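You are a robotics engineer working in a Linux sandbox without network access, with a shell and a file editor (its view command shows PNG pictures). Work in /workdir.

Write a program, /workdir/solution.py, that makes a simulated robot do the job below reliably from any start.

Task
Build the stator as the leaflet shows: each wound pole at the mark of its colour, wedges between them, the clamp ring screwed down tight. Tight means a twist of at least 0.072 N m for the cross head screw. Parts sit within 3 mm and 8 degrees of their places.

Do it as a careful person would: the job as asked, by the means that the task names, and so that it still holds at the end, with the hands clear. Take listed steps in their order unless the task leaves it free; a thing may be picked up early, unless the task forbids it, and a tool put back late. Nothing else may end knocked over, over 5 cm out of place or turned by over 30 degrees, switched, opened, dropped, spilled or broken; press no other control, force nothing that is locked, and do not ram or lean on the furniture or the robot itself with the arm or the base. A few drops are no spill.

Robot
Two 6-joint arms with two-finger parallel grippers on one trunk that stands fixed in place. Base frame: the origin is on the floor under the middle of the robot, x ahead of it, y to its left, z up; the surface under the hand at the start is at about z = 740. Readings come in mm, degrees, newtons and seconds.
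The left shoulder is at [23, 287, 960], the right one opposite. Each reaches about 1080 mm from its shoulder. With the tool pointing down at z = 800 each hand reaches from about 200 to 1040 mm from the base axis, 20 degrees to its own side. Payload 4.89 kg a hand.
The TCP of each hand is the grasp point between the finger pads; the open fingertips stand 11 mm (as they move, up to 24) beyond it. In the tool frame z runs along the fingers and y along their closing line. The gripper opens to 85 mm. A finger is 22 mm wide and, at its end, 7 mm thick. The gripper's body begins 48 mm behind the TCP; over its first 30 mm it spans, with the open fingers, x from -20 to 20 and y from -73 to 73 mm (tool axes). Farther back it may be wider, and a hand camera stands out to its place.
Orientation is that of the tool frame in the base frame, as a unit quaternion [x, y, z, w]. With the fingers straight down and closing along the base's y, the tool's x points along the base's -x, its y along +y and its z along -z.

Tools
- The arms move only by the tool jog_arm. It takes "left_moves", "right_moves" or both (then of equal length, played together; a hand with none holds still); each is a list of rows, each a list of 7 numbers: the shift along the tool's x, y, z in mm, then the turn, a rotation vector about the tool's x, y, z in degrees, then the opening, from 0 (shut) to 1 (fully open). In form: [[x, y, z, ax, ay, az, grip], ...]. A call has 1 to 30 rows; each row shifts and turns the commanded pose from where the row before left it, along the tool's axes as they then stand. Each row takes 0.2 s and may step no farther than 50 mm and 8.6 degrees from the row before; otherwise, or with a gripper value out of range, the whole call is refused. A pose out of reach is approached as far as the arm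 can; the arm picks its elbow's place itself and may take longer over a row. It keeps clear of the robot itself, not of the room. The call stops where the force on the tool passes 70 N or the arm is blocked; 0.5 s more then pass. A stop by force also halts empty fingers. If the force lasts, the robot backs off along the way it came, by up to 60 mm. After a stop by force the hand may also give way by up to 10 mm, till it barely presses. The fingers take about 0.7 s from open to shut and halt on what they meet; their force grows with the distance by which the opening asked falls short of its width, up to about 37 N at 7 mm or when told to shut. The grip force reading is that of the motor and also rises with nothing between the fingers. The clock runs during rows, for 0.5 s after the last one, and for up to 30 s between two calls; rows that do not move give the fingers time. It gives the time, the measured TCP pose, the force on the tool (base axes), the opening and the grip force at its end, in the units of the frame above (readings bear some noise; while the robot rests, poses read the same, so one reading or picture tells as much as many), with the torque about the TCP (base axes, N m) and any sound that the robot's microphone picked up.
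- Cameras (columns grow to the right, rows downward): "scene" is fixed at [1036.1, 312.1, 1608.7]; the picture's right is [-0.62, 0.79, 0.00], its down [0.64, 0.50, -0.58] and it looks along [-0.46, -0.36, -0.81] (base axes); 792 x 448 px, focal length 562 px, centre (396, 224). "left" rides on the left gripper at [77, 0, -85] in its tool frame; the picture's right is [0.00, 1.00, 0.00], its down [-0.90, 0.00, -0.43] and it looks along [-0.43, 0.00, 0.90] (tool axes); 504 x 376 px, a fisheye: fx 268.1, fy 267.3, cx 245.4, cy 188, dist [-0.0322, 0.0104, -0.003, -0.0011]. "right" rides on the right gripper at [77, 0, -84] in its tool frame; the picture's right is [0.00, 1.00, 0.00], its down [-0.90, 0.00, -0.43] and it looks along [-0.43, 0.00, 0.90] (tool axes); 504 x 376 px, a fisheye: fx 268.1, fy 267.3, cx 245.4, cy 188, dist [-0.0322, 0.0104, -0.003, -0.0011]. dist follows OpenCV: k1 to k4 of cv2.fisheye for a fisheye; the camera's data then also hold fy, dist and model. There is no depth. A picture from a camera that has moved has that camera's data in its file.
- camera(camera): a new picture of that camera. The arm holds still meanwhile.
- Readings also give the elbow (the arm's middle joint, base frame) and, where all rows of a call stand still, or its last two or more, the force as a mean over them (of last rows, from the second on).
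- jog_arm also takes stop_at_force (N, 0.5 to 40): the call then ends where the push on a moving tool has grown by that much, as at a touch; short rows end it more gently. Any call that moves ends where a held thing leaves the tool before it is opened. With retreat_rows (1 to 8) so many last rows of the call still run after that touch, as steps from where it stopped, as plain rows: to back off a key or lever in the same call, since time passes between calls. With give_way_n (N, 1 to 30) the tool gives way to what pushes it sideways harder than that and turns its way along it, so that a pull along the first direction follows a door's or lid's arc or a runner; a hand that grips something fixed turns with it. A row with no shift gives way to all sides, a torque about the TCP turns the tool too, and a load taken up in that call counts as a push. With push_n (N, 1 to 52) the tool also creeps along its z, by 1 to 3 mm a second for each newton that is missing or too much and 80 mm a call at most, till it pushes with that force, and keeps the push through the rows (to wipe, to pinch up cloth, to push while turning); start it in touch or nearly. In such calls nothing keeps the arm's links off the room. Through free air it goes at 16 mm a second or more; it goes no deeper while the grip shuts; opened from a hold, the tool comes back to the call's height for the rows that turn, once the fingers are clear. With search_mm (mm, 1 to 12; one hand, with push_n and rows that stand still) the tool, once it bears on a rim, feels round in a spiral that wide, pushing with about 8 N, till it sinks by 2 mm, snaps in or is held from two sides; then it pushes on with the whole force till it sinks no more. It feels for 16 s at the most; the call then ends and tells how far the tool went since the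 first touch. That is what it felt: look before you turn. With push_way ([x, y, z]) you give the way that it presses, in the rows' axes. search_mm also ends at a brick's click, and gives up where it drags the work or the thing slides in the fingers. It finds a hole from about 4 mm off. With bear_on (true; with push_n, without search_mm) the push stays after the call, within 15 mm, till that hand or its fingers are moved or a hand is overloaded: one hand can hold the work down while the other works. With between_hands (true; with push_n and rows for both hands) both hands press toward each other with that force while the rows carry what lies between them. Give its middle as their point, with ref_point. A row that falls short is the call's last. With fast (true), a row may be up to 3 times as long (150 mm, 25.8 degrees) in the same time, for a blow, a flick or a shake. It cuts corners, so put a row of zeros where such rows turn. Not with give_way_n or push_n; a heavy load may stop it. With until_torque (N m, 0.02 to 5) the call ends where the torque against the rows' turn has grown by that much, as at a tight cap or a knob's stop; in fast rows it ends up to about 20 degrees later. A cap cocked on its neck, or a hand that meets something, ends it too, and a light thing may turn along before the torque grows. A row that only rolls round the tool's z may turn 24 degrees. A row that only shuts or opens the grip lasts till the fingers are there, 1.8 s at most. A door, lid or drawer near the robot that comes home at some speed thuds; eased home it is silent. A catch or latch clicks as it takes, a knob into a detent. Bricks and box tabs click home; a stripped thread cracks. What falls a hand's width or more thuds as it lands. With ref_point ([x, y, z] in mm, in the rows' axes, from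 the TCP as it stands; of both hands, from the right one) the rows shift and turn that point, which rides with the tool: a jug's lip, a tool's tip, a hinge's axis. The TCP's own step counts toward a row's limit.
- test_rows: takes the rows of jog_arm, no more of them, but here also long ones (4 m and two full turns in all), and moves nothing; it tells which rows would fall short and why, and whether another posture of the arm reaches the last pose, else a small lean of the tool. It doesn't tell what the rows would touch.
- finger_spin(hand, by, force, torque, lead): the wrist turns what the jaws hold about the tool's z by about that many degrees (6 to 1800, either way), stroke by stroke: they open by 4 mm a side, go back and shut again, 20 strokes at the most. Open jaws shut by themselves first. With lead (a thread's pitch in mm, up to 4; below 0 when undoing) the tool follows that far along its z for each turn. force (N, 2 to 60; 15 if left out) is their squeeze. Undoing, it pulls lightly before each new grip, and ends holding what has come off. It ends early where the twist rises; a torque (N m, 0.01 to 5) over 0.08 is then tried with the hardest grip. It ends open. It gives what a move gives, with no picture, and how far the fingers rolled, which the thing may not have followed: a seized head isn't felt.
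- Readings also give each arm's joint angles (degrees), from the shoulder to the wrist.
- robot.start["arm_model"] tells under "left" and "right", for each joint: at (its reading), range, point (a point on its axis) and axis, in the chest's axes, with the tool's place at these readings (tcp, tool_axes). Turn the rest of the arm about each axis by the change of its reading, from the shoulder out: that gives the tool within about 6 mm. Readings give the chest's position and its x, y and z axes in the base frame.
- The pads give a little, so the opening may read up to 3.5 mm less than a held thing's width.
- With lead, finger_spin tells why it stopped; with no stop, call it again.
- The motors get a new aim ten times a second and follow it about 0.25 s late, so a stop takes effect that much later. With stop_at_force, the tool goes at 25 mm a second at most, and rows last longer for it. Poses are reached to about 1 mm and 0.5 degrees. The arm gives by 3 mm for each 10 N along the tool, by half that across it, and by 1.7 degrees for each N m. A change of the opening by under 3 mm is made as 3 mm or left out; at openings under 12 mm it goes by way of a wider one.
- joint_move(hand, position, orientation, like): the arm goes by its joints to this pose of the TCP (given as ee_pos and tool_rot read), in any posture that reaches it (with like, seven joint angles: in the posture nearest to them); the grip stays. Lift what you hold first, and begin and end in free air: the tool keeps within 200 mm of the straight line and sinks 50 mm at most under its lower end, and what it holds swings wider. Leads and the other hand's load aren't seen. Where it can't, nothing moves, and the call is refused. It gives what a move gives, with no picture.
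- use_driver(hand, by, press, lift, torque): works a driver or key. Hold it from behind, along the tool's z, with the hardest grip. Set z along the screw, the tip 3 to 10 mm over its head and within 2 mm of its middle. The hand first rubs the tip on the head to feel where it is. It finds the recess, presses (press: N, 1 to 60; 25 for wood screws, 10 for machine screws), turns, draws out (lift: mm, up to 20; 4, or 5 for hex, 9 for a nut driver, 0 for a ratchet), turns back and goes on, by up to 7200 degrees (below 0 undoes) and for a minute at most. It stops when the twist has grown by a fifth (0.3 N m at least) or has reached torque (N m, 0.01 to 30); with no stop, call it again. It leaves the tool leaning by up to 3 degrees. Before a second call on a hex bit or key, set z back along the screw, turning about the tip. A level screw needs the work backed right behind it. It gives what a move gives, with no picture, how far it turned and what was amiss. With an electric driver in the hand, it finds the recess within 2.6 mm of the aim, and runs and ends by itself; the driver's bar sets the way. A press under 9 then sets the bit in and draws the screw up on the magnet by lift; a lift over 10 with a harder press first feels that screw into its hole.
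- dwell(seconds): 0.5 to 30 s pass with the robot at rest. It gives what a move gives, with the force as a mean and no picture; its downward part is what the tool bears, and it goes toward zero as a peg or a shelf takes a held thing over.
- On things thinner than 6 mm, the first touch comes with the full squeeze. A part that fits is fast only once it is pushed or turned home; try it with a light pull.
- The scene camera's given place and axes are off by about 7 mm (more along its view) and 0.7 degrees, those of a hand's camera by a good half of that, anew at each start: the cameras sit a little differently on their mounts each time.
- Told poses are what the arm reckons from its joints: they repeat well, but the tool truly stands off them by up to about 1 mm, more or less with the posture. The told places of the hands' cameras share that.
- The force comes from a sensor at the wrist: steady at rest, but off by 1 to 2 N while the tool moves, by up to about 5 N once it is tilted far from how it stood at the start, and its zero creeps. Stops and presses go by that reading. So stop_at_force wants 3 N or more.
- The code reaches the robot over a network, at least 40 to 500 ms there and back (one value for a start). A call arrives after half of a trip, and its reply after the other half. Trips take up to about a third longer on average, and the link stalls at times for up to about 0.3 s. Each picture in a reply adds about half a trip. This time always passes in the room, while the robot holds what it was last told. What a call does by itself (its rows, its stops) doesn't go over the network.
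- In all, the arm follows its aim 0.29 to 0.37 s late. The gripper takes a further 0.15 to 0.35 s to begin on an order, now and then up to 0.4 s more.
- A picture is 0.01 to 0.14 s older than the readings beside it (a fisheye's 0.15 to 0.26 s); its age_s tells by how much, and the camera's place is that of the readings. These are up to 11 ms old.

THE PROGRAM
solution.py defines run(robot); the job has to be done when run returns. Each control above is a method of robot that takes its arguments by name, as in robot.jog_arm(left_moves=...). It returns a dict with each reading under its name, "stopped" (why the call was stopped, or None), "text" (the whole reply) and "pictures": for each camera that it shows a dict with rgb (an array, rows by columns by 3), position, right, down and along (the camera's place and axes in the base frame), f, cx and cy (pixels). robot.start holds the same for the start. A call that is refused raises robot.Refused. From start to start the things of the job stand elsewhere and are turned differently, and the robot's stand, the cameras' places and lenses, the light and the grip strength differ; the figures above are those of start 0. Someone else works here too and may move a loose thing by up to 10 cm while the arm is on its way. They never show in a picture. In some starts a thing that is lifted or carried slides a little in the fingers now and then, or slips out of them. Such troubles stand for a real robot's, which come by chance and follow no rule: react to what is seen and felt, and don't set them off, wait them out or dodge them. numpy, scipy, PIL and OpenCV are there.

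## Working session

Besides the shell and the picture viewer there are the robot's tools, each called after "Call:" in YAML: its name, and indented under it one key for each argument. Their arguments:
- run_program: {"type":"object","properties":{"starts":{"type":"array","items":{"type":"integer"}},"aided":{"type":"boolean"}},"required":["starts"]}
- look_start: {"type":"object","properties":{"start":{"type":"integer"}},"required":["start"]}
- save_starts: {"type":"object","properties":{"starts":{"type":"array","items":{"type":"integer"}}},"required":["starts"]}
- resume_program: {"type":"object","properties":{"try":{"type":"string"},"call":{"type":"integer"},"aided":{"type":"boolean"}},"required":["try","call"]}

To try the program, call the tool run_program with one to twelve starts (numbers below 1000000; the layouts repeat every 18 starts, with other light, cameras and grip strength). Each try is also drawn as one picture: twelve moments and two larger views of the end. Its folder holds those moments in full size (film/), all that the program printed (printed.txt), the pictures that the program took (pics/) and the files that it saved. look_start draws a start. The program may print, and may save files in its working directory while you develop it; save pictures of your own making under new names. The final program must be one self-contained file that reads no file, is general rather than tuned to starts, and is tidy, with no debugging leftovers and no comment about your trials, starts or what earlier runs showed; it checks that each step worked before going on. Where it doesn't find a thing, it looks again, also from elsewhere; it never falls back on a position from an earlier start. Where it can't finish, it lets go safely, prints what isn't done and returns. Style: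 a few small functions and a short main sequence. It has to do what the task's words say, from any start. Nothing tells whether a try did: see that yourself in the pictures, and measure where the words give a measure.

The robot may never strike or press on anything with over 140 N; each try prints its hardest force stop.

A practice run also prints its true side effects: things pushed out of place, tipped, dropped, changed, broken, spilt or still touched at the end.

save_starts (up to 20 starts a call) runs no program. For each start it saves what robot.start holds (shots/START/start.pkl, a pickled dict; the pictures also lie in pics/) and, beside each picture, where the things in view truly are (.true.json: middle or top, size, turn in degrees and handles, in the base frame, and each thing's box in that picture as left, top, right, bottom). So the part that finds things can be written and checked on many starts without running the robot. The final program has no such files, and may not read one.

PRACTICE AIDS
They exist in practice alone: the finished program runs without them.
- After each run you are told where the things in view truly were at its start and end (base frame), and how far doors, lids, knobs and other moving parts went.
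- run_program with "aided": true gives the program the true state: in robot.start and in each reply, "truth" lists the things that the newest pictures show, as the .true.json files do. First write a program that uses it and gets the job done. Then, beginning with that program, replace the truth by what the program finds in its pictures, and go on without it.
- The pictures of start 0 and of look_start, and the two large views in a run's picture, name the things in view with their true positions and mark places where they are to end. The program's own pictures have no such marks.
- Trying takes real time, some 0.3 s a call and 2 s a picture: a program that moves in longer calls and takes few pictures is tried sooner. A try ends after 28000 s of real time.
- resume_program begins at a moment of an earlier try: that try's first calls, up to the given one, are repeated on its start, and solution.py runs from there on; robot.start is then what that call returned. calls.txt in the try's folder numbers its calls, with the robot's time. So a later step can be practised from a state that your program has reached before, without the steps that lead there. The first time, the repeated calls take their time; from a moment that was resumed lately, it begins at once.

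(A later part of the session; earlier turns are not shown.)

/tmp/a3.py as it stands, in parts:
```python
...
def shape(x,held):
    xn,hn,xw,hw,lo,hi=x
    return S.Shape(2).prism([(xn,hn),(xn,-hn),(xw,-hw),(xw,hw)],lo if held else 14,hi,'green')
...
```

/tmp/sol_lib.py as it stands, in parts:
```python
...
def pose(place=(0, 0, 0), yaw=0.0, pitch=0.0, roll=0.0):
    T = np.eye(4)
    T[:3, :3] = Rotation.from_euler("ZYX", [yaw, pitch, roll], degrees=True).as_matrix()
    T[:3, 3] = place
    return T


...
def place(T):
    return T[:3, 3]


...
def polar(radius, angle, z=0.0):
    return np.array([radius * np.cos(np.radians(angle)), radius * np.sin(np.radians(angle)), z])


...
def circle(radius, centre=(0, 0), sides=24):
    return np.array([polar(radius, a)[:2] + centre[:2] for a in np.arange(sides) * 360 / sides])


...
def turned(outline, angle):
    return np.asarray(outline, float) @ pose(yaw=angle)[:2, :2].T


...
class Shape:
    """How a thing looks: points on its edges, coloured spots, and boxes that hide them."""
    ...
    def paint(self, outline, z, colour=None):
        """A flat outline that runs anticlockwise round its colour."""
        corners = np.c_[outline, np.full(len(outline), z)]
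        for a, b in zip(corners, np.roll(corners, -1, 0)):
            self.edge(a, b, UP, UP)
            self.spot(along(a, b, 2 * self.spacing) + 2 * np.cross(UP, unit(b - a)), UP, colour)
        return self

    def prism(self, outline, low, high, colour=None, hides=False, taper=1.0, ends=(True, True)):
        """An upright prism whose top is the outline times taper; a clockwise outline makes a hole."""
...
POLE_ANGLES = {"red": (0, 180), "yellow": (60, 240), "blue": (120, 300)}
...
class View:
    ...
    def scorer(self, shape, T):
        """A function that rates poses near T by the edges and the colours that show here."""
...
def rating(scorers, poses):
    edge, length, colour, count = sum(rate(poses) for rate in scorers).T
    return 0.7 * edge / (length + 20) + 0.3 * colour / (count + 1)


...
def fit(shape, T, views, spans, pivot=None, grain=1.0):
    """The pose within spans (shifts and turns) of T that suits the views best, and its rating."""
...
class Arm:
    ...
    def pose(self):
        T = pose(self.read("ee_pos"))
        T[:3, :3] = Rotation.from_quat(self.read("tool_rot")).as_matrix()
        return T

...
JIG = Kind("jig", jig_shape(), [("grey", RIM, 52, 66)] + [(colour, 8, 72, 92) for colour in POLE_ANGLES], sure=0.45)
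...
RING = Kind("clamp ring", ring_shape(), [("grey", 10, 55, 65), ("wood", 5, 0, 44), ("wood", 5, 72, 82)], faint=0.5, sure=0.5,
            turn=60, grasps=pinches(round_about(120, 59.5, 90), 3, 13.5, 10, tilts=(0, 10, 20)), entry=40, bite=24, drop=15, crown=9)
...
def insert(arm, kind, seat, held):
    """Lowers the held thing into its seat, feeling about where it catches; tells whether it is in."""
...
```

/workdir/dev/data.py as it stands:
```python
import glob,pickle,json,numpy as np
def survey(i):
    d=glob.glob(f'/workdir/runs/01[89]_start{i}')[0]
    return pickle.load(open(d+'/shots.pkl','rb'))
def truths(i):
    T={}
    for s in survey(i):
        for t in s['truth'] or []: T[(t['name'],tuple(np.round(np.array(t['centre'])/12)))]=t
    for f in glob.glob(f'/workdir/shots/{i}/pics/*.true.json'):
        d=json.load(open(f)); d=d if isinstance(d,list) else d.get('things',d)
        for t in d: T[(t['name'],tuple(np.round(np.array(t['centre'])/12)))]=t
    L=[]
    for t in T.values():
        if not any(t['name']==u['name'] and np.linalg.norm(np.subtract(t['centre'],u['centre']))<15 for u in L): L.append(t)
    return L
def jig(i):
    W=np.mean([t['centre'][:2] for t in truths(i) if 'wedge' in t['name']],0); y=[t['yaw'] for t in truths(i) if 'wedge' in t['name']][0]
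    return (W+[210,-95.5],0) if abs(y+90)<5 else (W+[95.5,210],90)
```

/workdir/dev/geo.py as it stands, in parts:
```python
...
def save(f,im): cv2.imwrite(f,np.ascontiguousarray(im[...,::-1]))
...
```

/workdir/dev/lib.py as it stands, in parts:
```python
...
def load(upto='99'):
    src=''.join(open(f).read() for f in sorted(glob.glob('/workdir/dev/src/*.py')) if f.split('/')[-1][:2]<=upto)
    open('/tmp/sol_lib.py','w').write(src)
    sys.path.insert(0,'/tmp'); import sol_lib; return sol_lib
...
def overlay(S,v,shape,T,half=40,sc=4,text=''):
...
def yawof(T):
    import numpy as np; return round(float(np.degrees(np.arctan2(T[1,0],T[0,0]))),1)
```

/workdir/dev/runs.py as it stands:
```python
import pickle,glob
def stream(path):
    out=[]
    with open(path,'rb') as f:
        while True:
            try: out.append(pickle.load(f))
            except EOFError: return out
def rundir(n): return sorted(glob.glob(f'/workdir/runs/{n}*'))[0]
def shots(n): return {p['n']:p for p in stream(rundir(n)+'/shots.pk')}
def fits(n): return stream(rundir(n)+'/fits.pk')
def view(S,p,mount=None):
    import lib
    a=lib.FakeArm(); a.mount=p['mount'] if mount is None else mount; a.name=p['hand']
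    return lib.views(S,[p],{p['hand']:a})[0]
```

View /tmp/o.png

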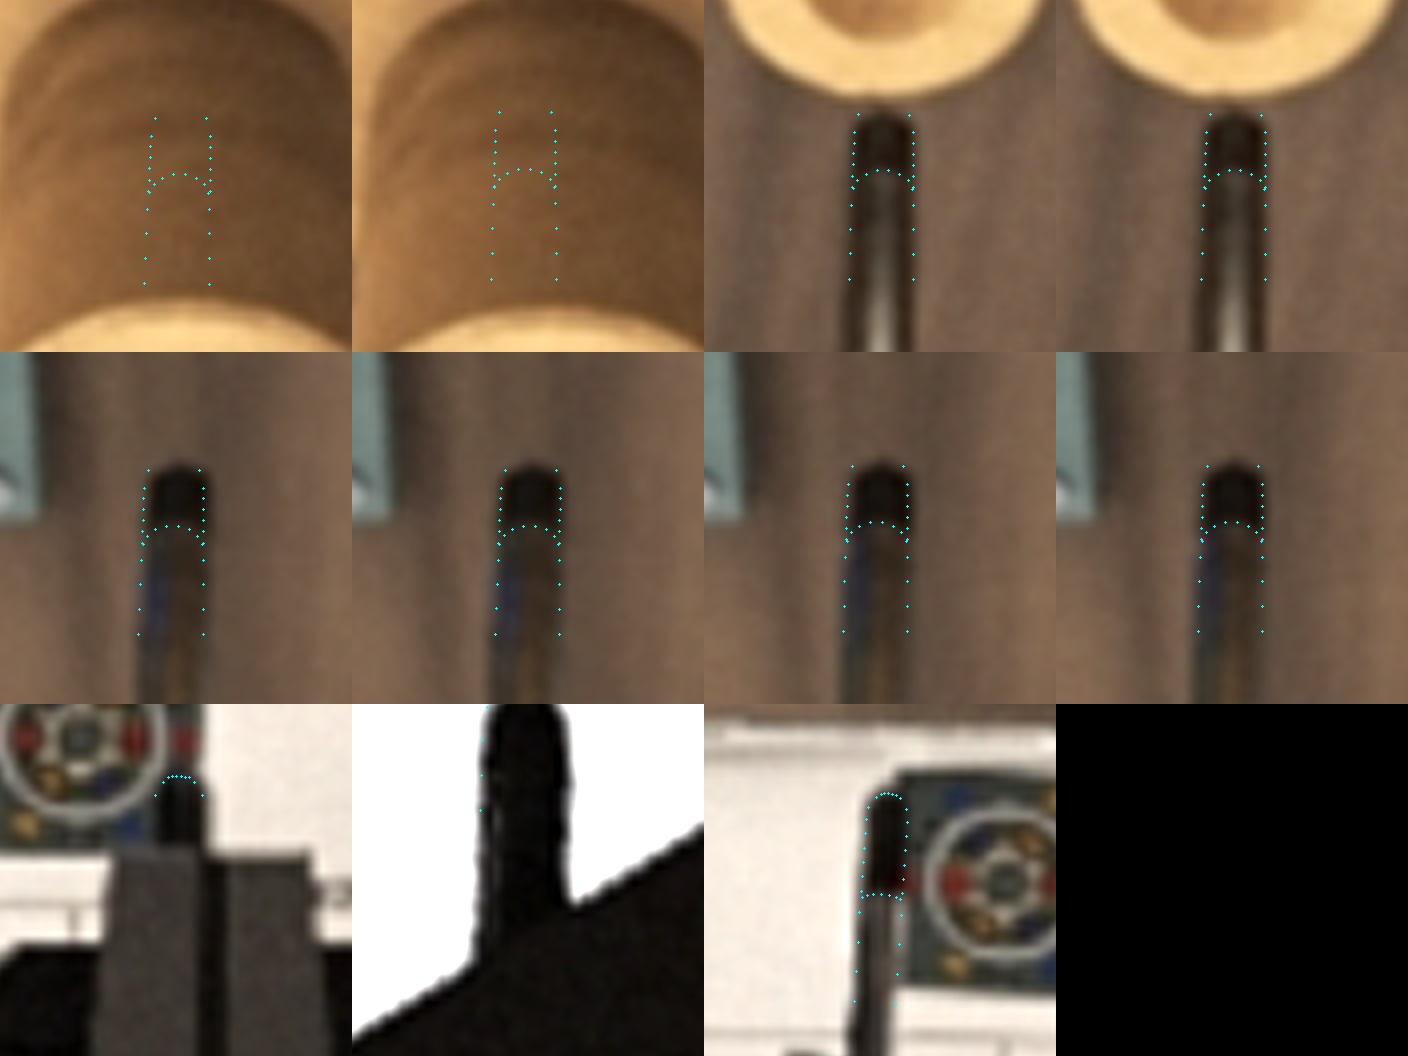

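```bash
cd /workdir; sed -n '/STATE clamp/,/STATE driver/p' runs/021_start1/log.txt | grep -E 'lower|is_seated|search|jig_as' | cut -c1-200 | sed 's/stopped in row \([0-9]*\).*/STOP \1/'; cat > /tmp/a13.py <<'EOF'
import sys; sys.path.insert(0,'/workdir/dev')
import lib,runs,numpy as np,cv2
from numpy.linalg import inv,norm
S=lib.load(); sh=runs.shots('021_start1'); tiles=[]
J=S.pose((660,-115.3,740)); 
for n in (53,55,58,64):
    v=runs.view(S,sh[n]); 
    T=J@S.pose((0,0,48)) if n>53 else [f for f in runs.fits('021_start1') if f['pics']==[53]][0]['R']
    T,s=S.fit(S.RING.shape,T,[v],(2,2,0,0,0,3)); print(n,s,S.place(T),lib.yawof(T))
    tiles.append(cv2.resize(np.clip(v.rgb*1.2,0,255).astype(np.uint8),(400,300)))
    for a in S.LUG_ANGLES:
        sp=S.Shape(2).paint(S.circle(8.25,S.polar(76,a),16),10).paint(S.circle(3.2,S.polar(76,a),10),10)
        try: tiles.append(lib.overlay(S,v,sp,T,30,5))
        except Exception as e: tiles.append(np.zeros((300,300,3),np.uint8))
lib.save('/tmp/o.png',np.vstack([np.hstack(tiles[i:i+4]) for i in range(0,16,4)]))
EOF
OMP_NUM_THREADS=1 python3 /tmp/a13.py
```

```text
[308 513s] FIT bring/jig_as_seen jig pic [54] 0.32->0.41 d [1.2, 1.1, 0.0, 0.0, 0.0, 0.0] at [661.3, -114.3, 740.0] 0 | true insulatin d[-1.3, -0.7, -11.0] yaw 121.0 tilt 0 z [748.0, 766.0]
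[310 517s]   mv insert/lower r 7 {'stop_at_force': 4} [610.6, -145.2, 831.1] F [0.0, -0.2, -1.7] Mz -0.02 w 13.1  
[314 520s] FIT bring/is_seated  pic [55] 0.50->0.55 d [0.0, -0.0, 1.9, 0.0, 0.0, 0.0] at [661.3, -114.3, 789.9] -120 | true clamp rin d[6.4, -14.0, -6.9] yaw 180.0 tilt 0 z [788.0, 798.0]
[325 536s] FIT bring/jig_as_seen jig pic [57] 0.16->0.16 d [0.2, -0.2, 0.0, 0.0, 0.0, 0.0] at [660.3, -115.6, 740.0] 0 | true insulatin d[-0.3, 0.6, -11.0] yaw 121.0 tilt 0 z [748.0, 766.0]
[327 540s]   mv insert/lower r 10 {'stop_at_force': 4} [659.9, -191.4, 822.7] F [0.3, -0.2, 0.1] Mz -0.01 w 8.7 STOP 10
[331 543s] FIT bring/is_seated  pic [58] 0.41->0.42 d [0.0, -0.0, 0.5, 0.0, 0.0, 0.0] at [660.5, -191.4, 785.5] -30 | true cross hea d[-0.5, 0.4, -3.0] yaw 148.0 tilt 0 z [785.0, 803.0]
[342 558s] FIT bring/jig_as_seen jig pic [60] 0.29->0.39 d [1.4, -1.6, 0.0, 0.0, 0.0, 0.0] at [661.4, -117.0, 740.0] 0 | true insulatin d[-1.4, 2.0, -11.0] yaw 121.0 tilt 0 z [748.0, 766.0]
[344 562s]   mv insert/lower r 11 {'stop_at_force': 4} [595.9, -80.6, 823.2] F [0.1, 0.1, -0.1] Mz 0.0 w 8.7 STOP 11
[348 566s] FIT bring/is_seated  pic [61] 0.28->0.36 d [0.0, 0.0, -4.7, 0.0, 0.0, 0.0] at [595.4, -79.3, 780.3] -30 | true cross hea d[-1.4, 2.3, 2.2] yaw 150.0 tilt 0 z [785.0, 803.0]
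[359 581s] FIT bring/jig_as_seen jig pic [63] 0.25->0.28 d [0.3, -0.8, 0.0, 0.0, 0.0, 0.0] at [660.4, -116.3, 740.0] 0 | true insulatin d[-0.4, 1.3, -11.0] yaw 121.0 tilt 0 z [748.0, 766.0]
[362 585s]   mv insert/lower r 10 {'stop_at_force': 4} [727.5, -79.8, 830.9] F [0.4, -0.1, 0.5] Mz 0.0 w 8.7 STOP 6
[363 592s]   mv bring/insert r 2 {'push_n': 8, 'search_mm': 2} [728.8, -82.1, 823.1] F [1.1, 0.2, 0.4] Mz 0.01 w 8.7 STOP 2
[364 593s]   mv insert/lower r 3 {'stop_at_force': 8} [728.8, -82.1, 823.1] F [0.8, -0.1, 0.5] Mz 0.01 w 8.7 STOP 3
[368 597s] FIT bring/is_seated  pic [64] 0.22->0.38 d [0.0, 0.0, -5.2, 0.0, 0.0, 0.0] at [725.7, -77.1, 779.8] -30 
53 0.6617476136025515 [ 442.80113553 -189.48194912  740.        ] -53.2
55 0.6210960181132494 [ 659.18621082 -114.93670126  788.        ] 0.2
58 0.5199951661431976 [ 659.30615608 -116.39032616  788.        ] 0.9
64 0.5234033778961928 [ 659.70599669 -114.56499172  788.        ] 0.7
```

View /tmp/o.png

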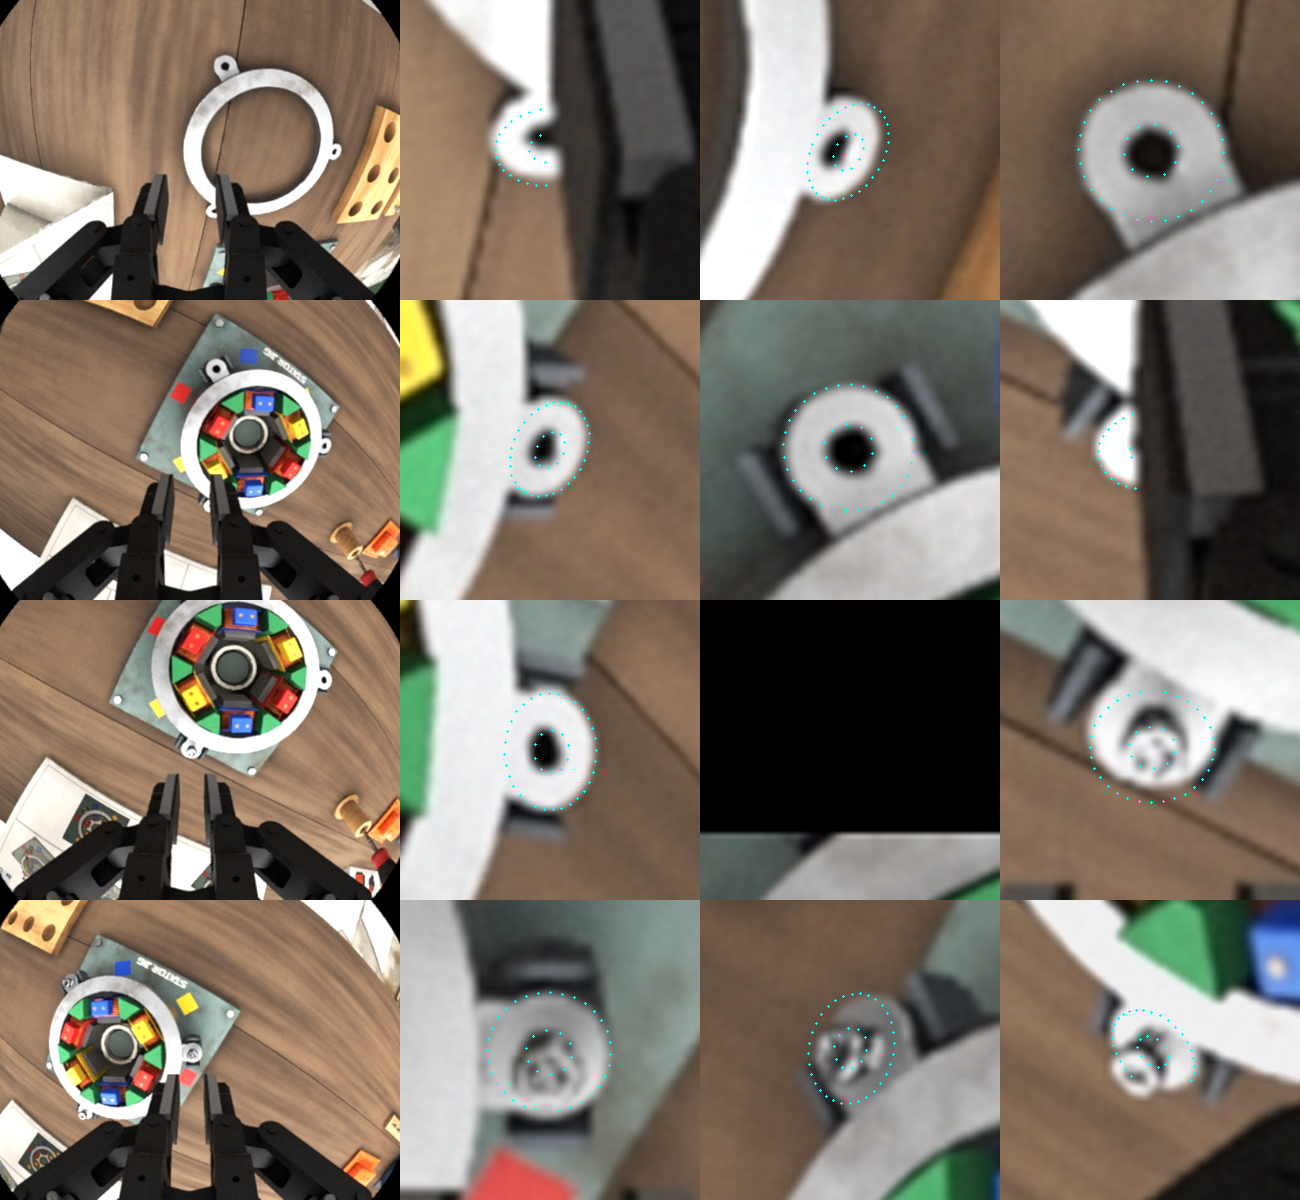

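```bash
cd /workdir; cat > /tmp/a14.py <<'EOF'
import sys; sys.path.insert(0,'/workdir/dev')
import lib,runs,numpy as np,cv2
from numpy.linalg import inv,norm
np.set_printoptions(precision=2,suppress=True,linewidth=200)
S=lib.load(); sh=runs.shots('021_start1'); C=S.circle
def ring(x):
    ro,ri,h,ez,er,hr,lr=x
    s=S.Shape(6).prism(C(ro,sides=60),0,h,'grey').prism(C(ri,sides=48)[::-1],0,h,'grey')
    for a in S.LUG_ANGLES:
        s.paint(C(er,S.polar(lr,a),16),ez,'grey'); s.paint(C(hr,S.polar(lr,a),10),ez)
    return s
D=[]
for n in (53,54,55,57,58,60,61):
    v=runs.view(S,sh[n]); T=S.pose((660,-115.3,788)) if n>54 else [f for f in runs.fits('021_start1') if f['pics']==[n] and f['name']=='clamp ring'][0]['R']; D.append([v,T])
x=np.array([66.5,53,10,5,8.25,3.2,76])
for it in range(3):
    sp=ring(x)
    for d in D: d[1]=S.fit(sp,d[1],[d[0]],(2,2,2,0,0,2))[0]
    score=lambda x:np.mean([S.rating([v.scorer(sp,T)],T[None])[0] for sp in [ring(x)] for v,T in D])
    for k in (0,1,3,4,5,6):
        c=[(score(x+np.eye(len(x))[k]*d),d) for d in np.array([-2,-1,-.5,-.25,0,.25,.5,1,2])/(it+1)]; x[k]+=max(c)[1]
    print(x,max(c)[0],[S.place(T).round(1).tolist() for v,T in D[2:]])
EOF
OMP_NUM_THREADS=1 python3 /tmp/a14.py
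```

```text
[66.5  53.5  10.    5.25  8.25  3.2  75.5 ] 0.7506892690901026 [[658.9, -114.8, 792.1], [659.4, -115.9, 791.1], [659.2, -115.1, 791.5], [658.7, -114.0, 792.3], [659.1, -113.8, 792.5]]
[66.62 53.5  10.    5.5   8.38  3.33 75.25] 0.7594010741778038 [[659.0, -114.8, 792.0], [659.6, -115.8, 790.8], [659.4, -115.2, 791.1], [658.3, -114.0, 792.5], [658.7, -113.6, 793.4]]
[66.62 53.5  10.    5.67  8.54  3.33 75.25] 0.7618724440396708 [[659.0, -114.8, 791.8], [659.6, -115.8, 790.6], [659.4, -115.2, 790.9], [658.3, -114.0, 792.3], [658.7, -113.6, 793.3]]
```

```bash
cd /workdir; sed -i 's/(2,2,2,0,0,2)/(2,2,0,0,0,2)/; s/for n in (53,54,55,57,58,60,61)/for n in (53,55,57,58,60,61)/' /tmp/a14.py; OMP_NUM_THREADS=1 python3 /tmp/a14.py; python3 - <<'EOF'
import sys; sys.path.insert(0,'/workdir/dev')
import runs
sh=runs.shots('021_start1'); print({t['name']:t['size'] for n in (5,53,58) for t in sh[n]['truth']})
EOF
grep CAL runs/02[01]*/log.txt
```

```text
[67.  53.5 10.   6.   8.5  3.2 76. ] 0.6060979032613748 [[661.4, -116.2, 788.0], [661.3, -115.6, 788.0], [660.9, -114.9, 788.0], [660.7, -114.2, 788.0]]
[67.5  54.   10.    7.    8.62  3.33 76.12] 0.7006318681439297 [[660.3, -116.4, 788.0], [659.9, -115.6, 788.0], [660.9, -115.6, 788.0], [661.1, -115.0, 788.0]]
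[67.67 54.33 10.    6.92  8.71  3.33 76.29] 0.7333380194685084 [[660.2, -115.9, 788.0], [659.9, -115.0, 788.0], [660.5, -116.0, 788.0], [661.3, -115.3, 788.0]]
{'insulating disc': [97.0, 97.0, 18.0], 'red wound pole': [32.0, 32.0, 57.0], 'yellow wound pole': [32.0, 32.0, 57.0], 'blue wound pole': [32.0, 32.0, 57.0], 'slot wedge': [14.0, 21.0, 55.0], 'clamp ring': [148.0, 151.0, 10.0], 'leaflet': [420.0, 193.0, 265.0], 'cross head screw': [9.0, 9.0, 18.0]}
runs/020_start1/log.txt:[16 22s] CAL [653.6, -118.4, 740.0] 0.02 {'right': [0.77, -1.81, 0.69, 0.42, -0.04, 0.19], 'left': [-0.78, 0.95, 3.6, -0.06, -0.23, 0.22]}
runs/020_start1/log.txt:[35 62s] CAL [660.1, -115.4, 740.0] 0.1 {'right': [1.54, 0.5, 1.5, -0.06, 0.2, 0.22], 'left': [-0.36, 3.46, 2.52, -0.44, 0.23, 0.15]}
runs/021_start1/log.txt:[16 22s] CAL [654.8, -117.9, 740.0] 0.18 {'right': [0.47, -2.1, 0.52, 0.28, 0.01, 0.05], 'left': [-0.56, 1.18, 3.81, -0.11, -0.19, 0.15]}
runs/021_start1/log.txt:[36 62s] CAL [660.1, -115.4, 740.0] 0.27 {'right': [1.88, 0.42, 1.33, -0.1, 0.18, 0.0], 'left': [-0.4, 3.71, 2.52, -0.37, 0.24, 0.08]}
runs/021_start4/log.txt:[16 25s] CAL [862.5, -91.3, 740.0] 90.05 {'right': [-1.62, 3.4, -3.06, -0.18, 0.02, -0.1], 'left': [1.63, -2.19, 0.55, 0.09, 0.07, 0.19]}
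runs/021_start4/log.txt:[36 70s] CAL [864.4, -90.2, 740.0] 89.96 {'right': [0.83, 4.3, -2.31, -0.28, -0.15, -0.13], 'left': [1.04, -1.16, 2.83, -0.0, 0.15, 0.26]}
```

```bash
cd /workdir; for r in 021_start1 021_start4; do grep -h is_seated runs/$r/log.txt | awk '{printf "%s ", $11}'; echo; done; cat > /tmp/a15.py <<'EOF'
import sys; sys.path.insert(0,'/workdir/dev')
import lib,runs,numpy as np,cv2
from numpy.linalg import inv,norm
from scipy.optimize import least_squares
np.set_printoptions(precision=2,suppress=True,linewidth=200)
S=lib.load(); C=S.circle; R=S.rectangle; P=S.polar
def jig(x):
    rim,plate,s0,s1,h0,h1,hw,dot,dr,q0,q1,qh,lr,pz=x
    s=S.Shape(5).paint(C(rim,sides=72),48).paint(R(-plate,plate,plate),pz)
    slot=[(s0,-hw),(s0,-h0),(s1,-h1),(s1,h1),(s0,h0),(s0,hw)]
    s.paint(np.vstack([S.turned(slot,a) for a in range(0,360,60)]),48)
    for colour,angles in S.POLE_ANGLES.items():
        for a in angles:
            s.paint(C(dr,P(dot,a),10),48,colour); s.paint(S.turned(R(q0,q1,qh),a),pz,colour)
    for a in S.LUG_ANGLES:
        s.paint(C(lr,P(76,a),12),48); s.paint(C(2.3,P(76,a),8),48)
    s.boxes=S.JIG.shape.boxes; return s
x=np.array([67,92,50.5,58.5,4.5,7,13.5,62.8,3.5,73,90,8.5,8,8.])
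D=[]
for run in ('020','021_start4'):
    sh=runs.shots(run); J=S.pose((660,-115.3,740)) if run=='020' else S.pose((864.5,-90,740),90); m={sh[n]['hand']:sh[n]['mount'] for n in sorted(sh)}
    for n in range(6,12): D.append([runs.view(S,sh[n],m[sh[n]['hand']]),J])
for it in range(3):
    sp=jig(x)
    for d in D: d[1]=S.fit(sp,d[1],[d[0]],(1,1,1,.1,.1,.1))[0]
    score=lambda x:np.mean([S.rating([v.scorer(sp,T)],T[None])[0] for sp in [jig(x)] for v,T in D])
    print(score(x),np.array([T[2,3]-740 for v,T in D]))
    for k in range(len(x)):
        c=[(score(x+np.eye(len(x))[k]*d),d) for d in np.array([-.6,-.3,0,.3,.6])/(it+1)]; x[k]+=max(c)[1]
    print(x,max(c)[0],flush=True)
EOF
OMP_NUM_THREADS=1 python3 /tmp/a15.py
```

```text
1.5, 1.2, -8.7, -0.1, 0.4, 0.2, 0.2, 0.2, 0.8, -2.3, 0.3, -1.0, -0.2, 1.9, 0.5, -4.7, -5.2, 
0.8, 0.7, 0.2, 0.2, 0.7, 0.4, 0.3, -2.0, -2.0, -1.3, -1.4, 0.2, 
0.7223240192290948 [-0.51  0.1  -0.32 -0.42 -0.42 -0.2   0.    0.22 -0.1   0.22 -0.32  0.  ]
[67.3 91.7 51.1 58.5  4.5  7.  14.1 62.8  3.8 73.6 89.4  9.1  8.3  7.7] 0.7654342548932652
0.7677121866594114 [-0.51 -0.1  -0.22 -0.32 -0.32 -0.1   0.2   0.12  0.    0.44 -0.32 -0.1 ]
[67.15 91.85 51.1  58.65  4.5   7.15 14.4  62.65  3.8  73.9  89.1   9.25  8.45  7.4 ] 0.7765312650844615
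0.7769984942382279 [-0.41 -0.   -0.12 -0.22 -0.32  0.    0.2   0.22  0.1   0.44 -0.32  0.1 ]
[67.15 91.85 51.   58.65  4.5   7.15 14.6  62.65  3.8  73.9  88.9   9.25  8.45  7.3 ] 0.7804693577414502
```

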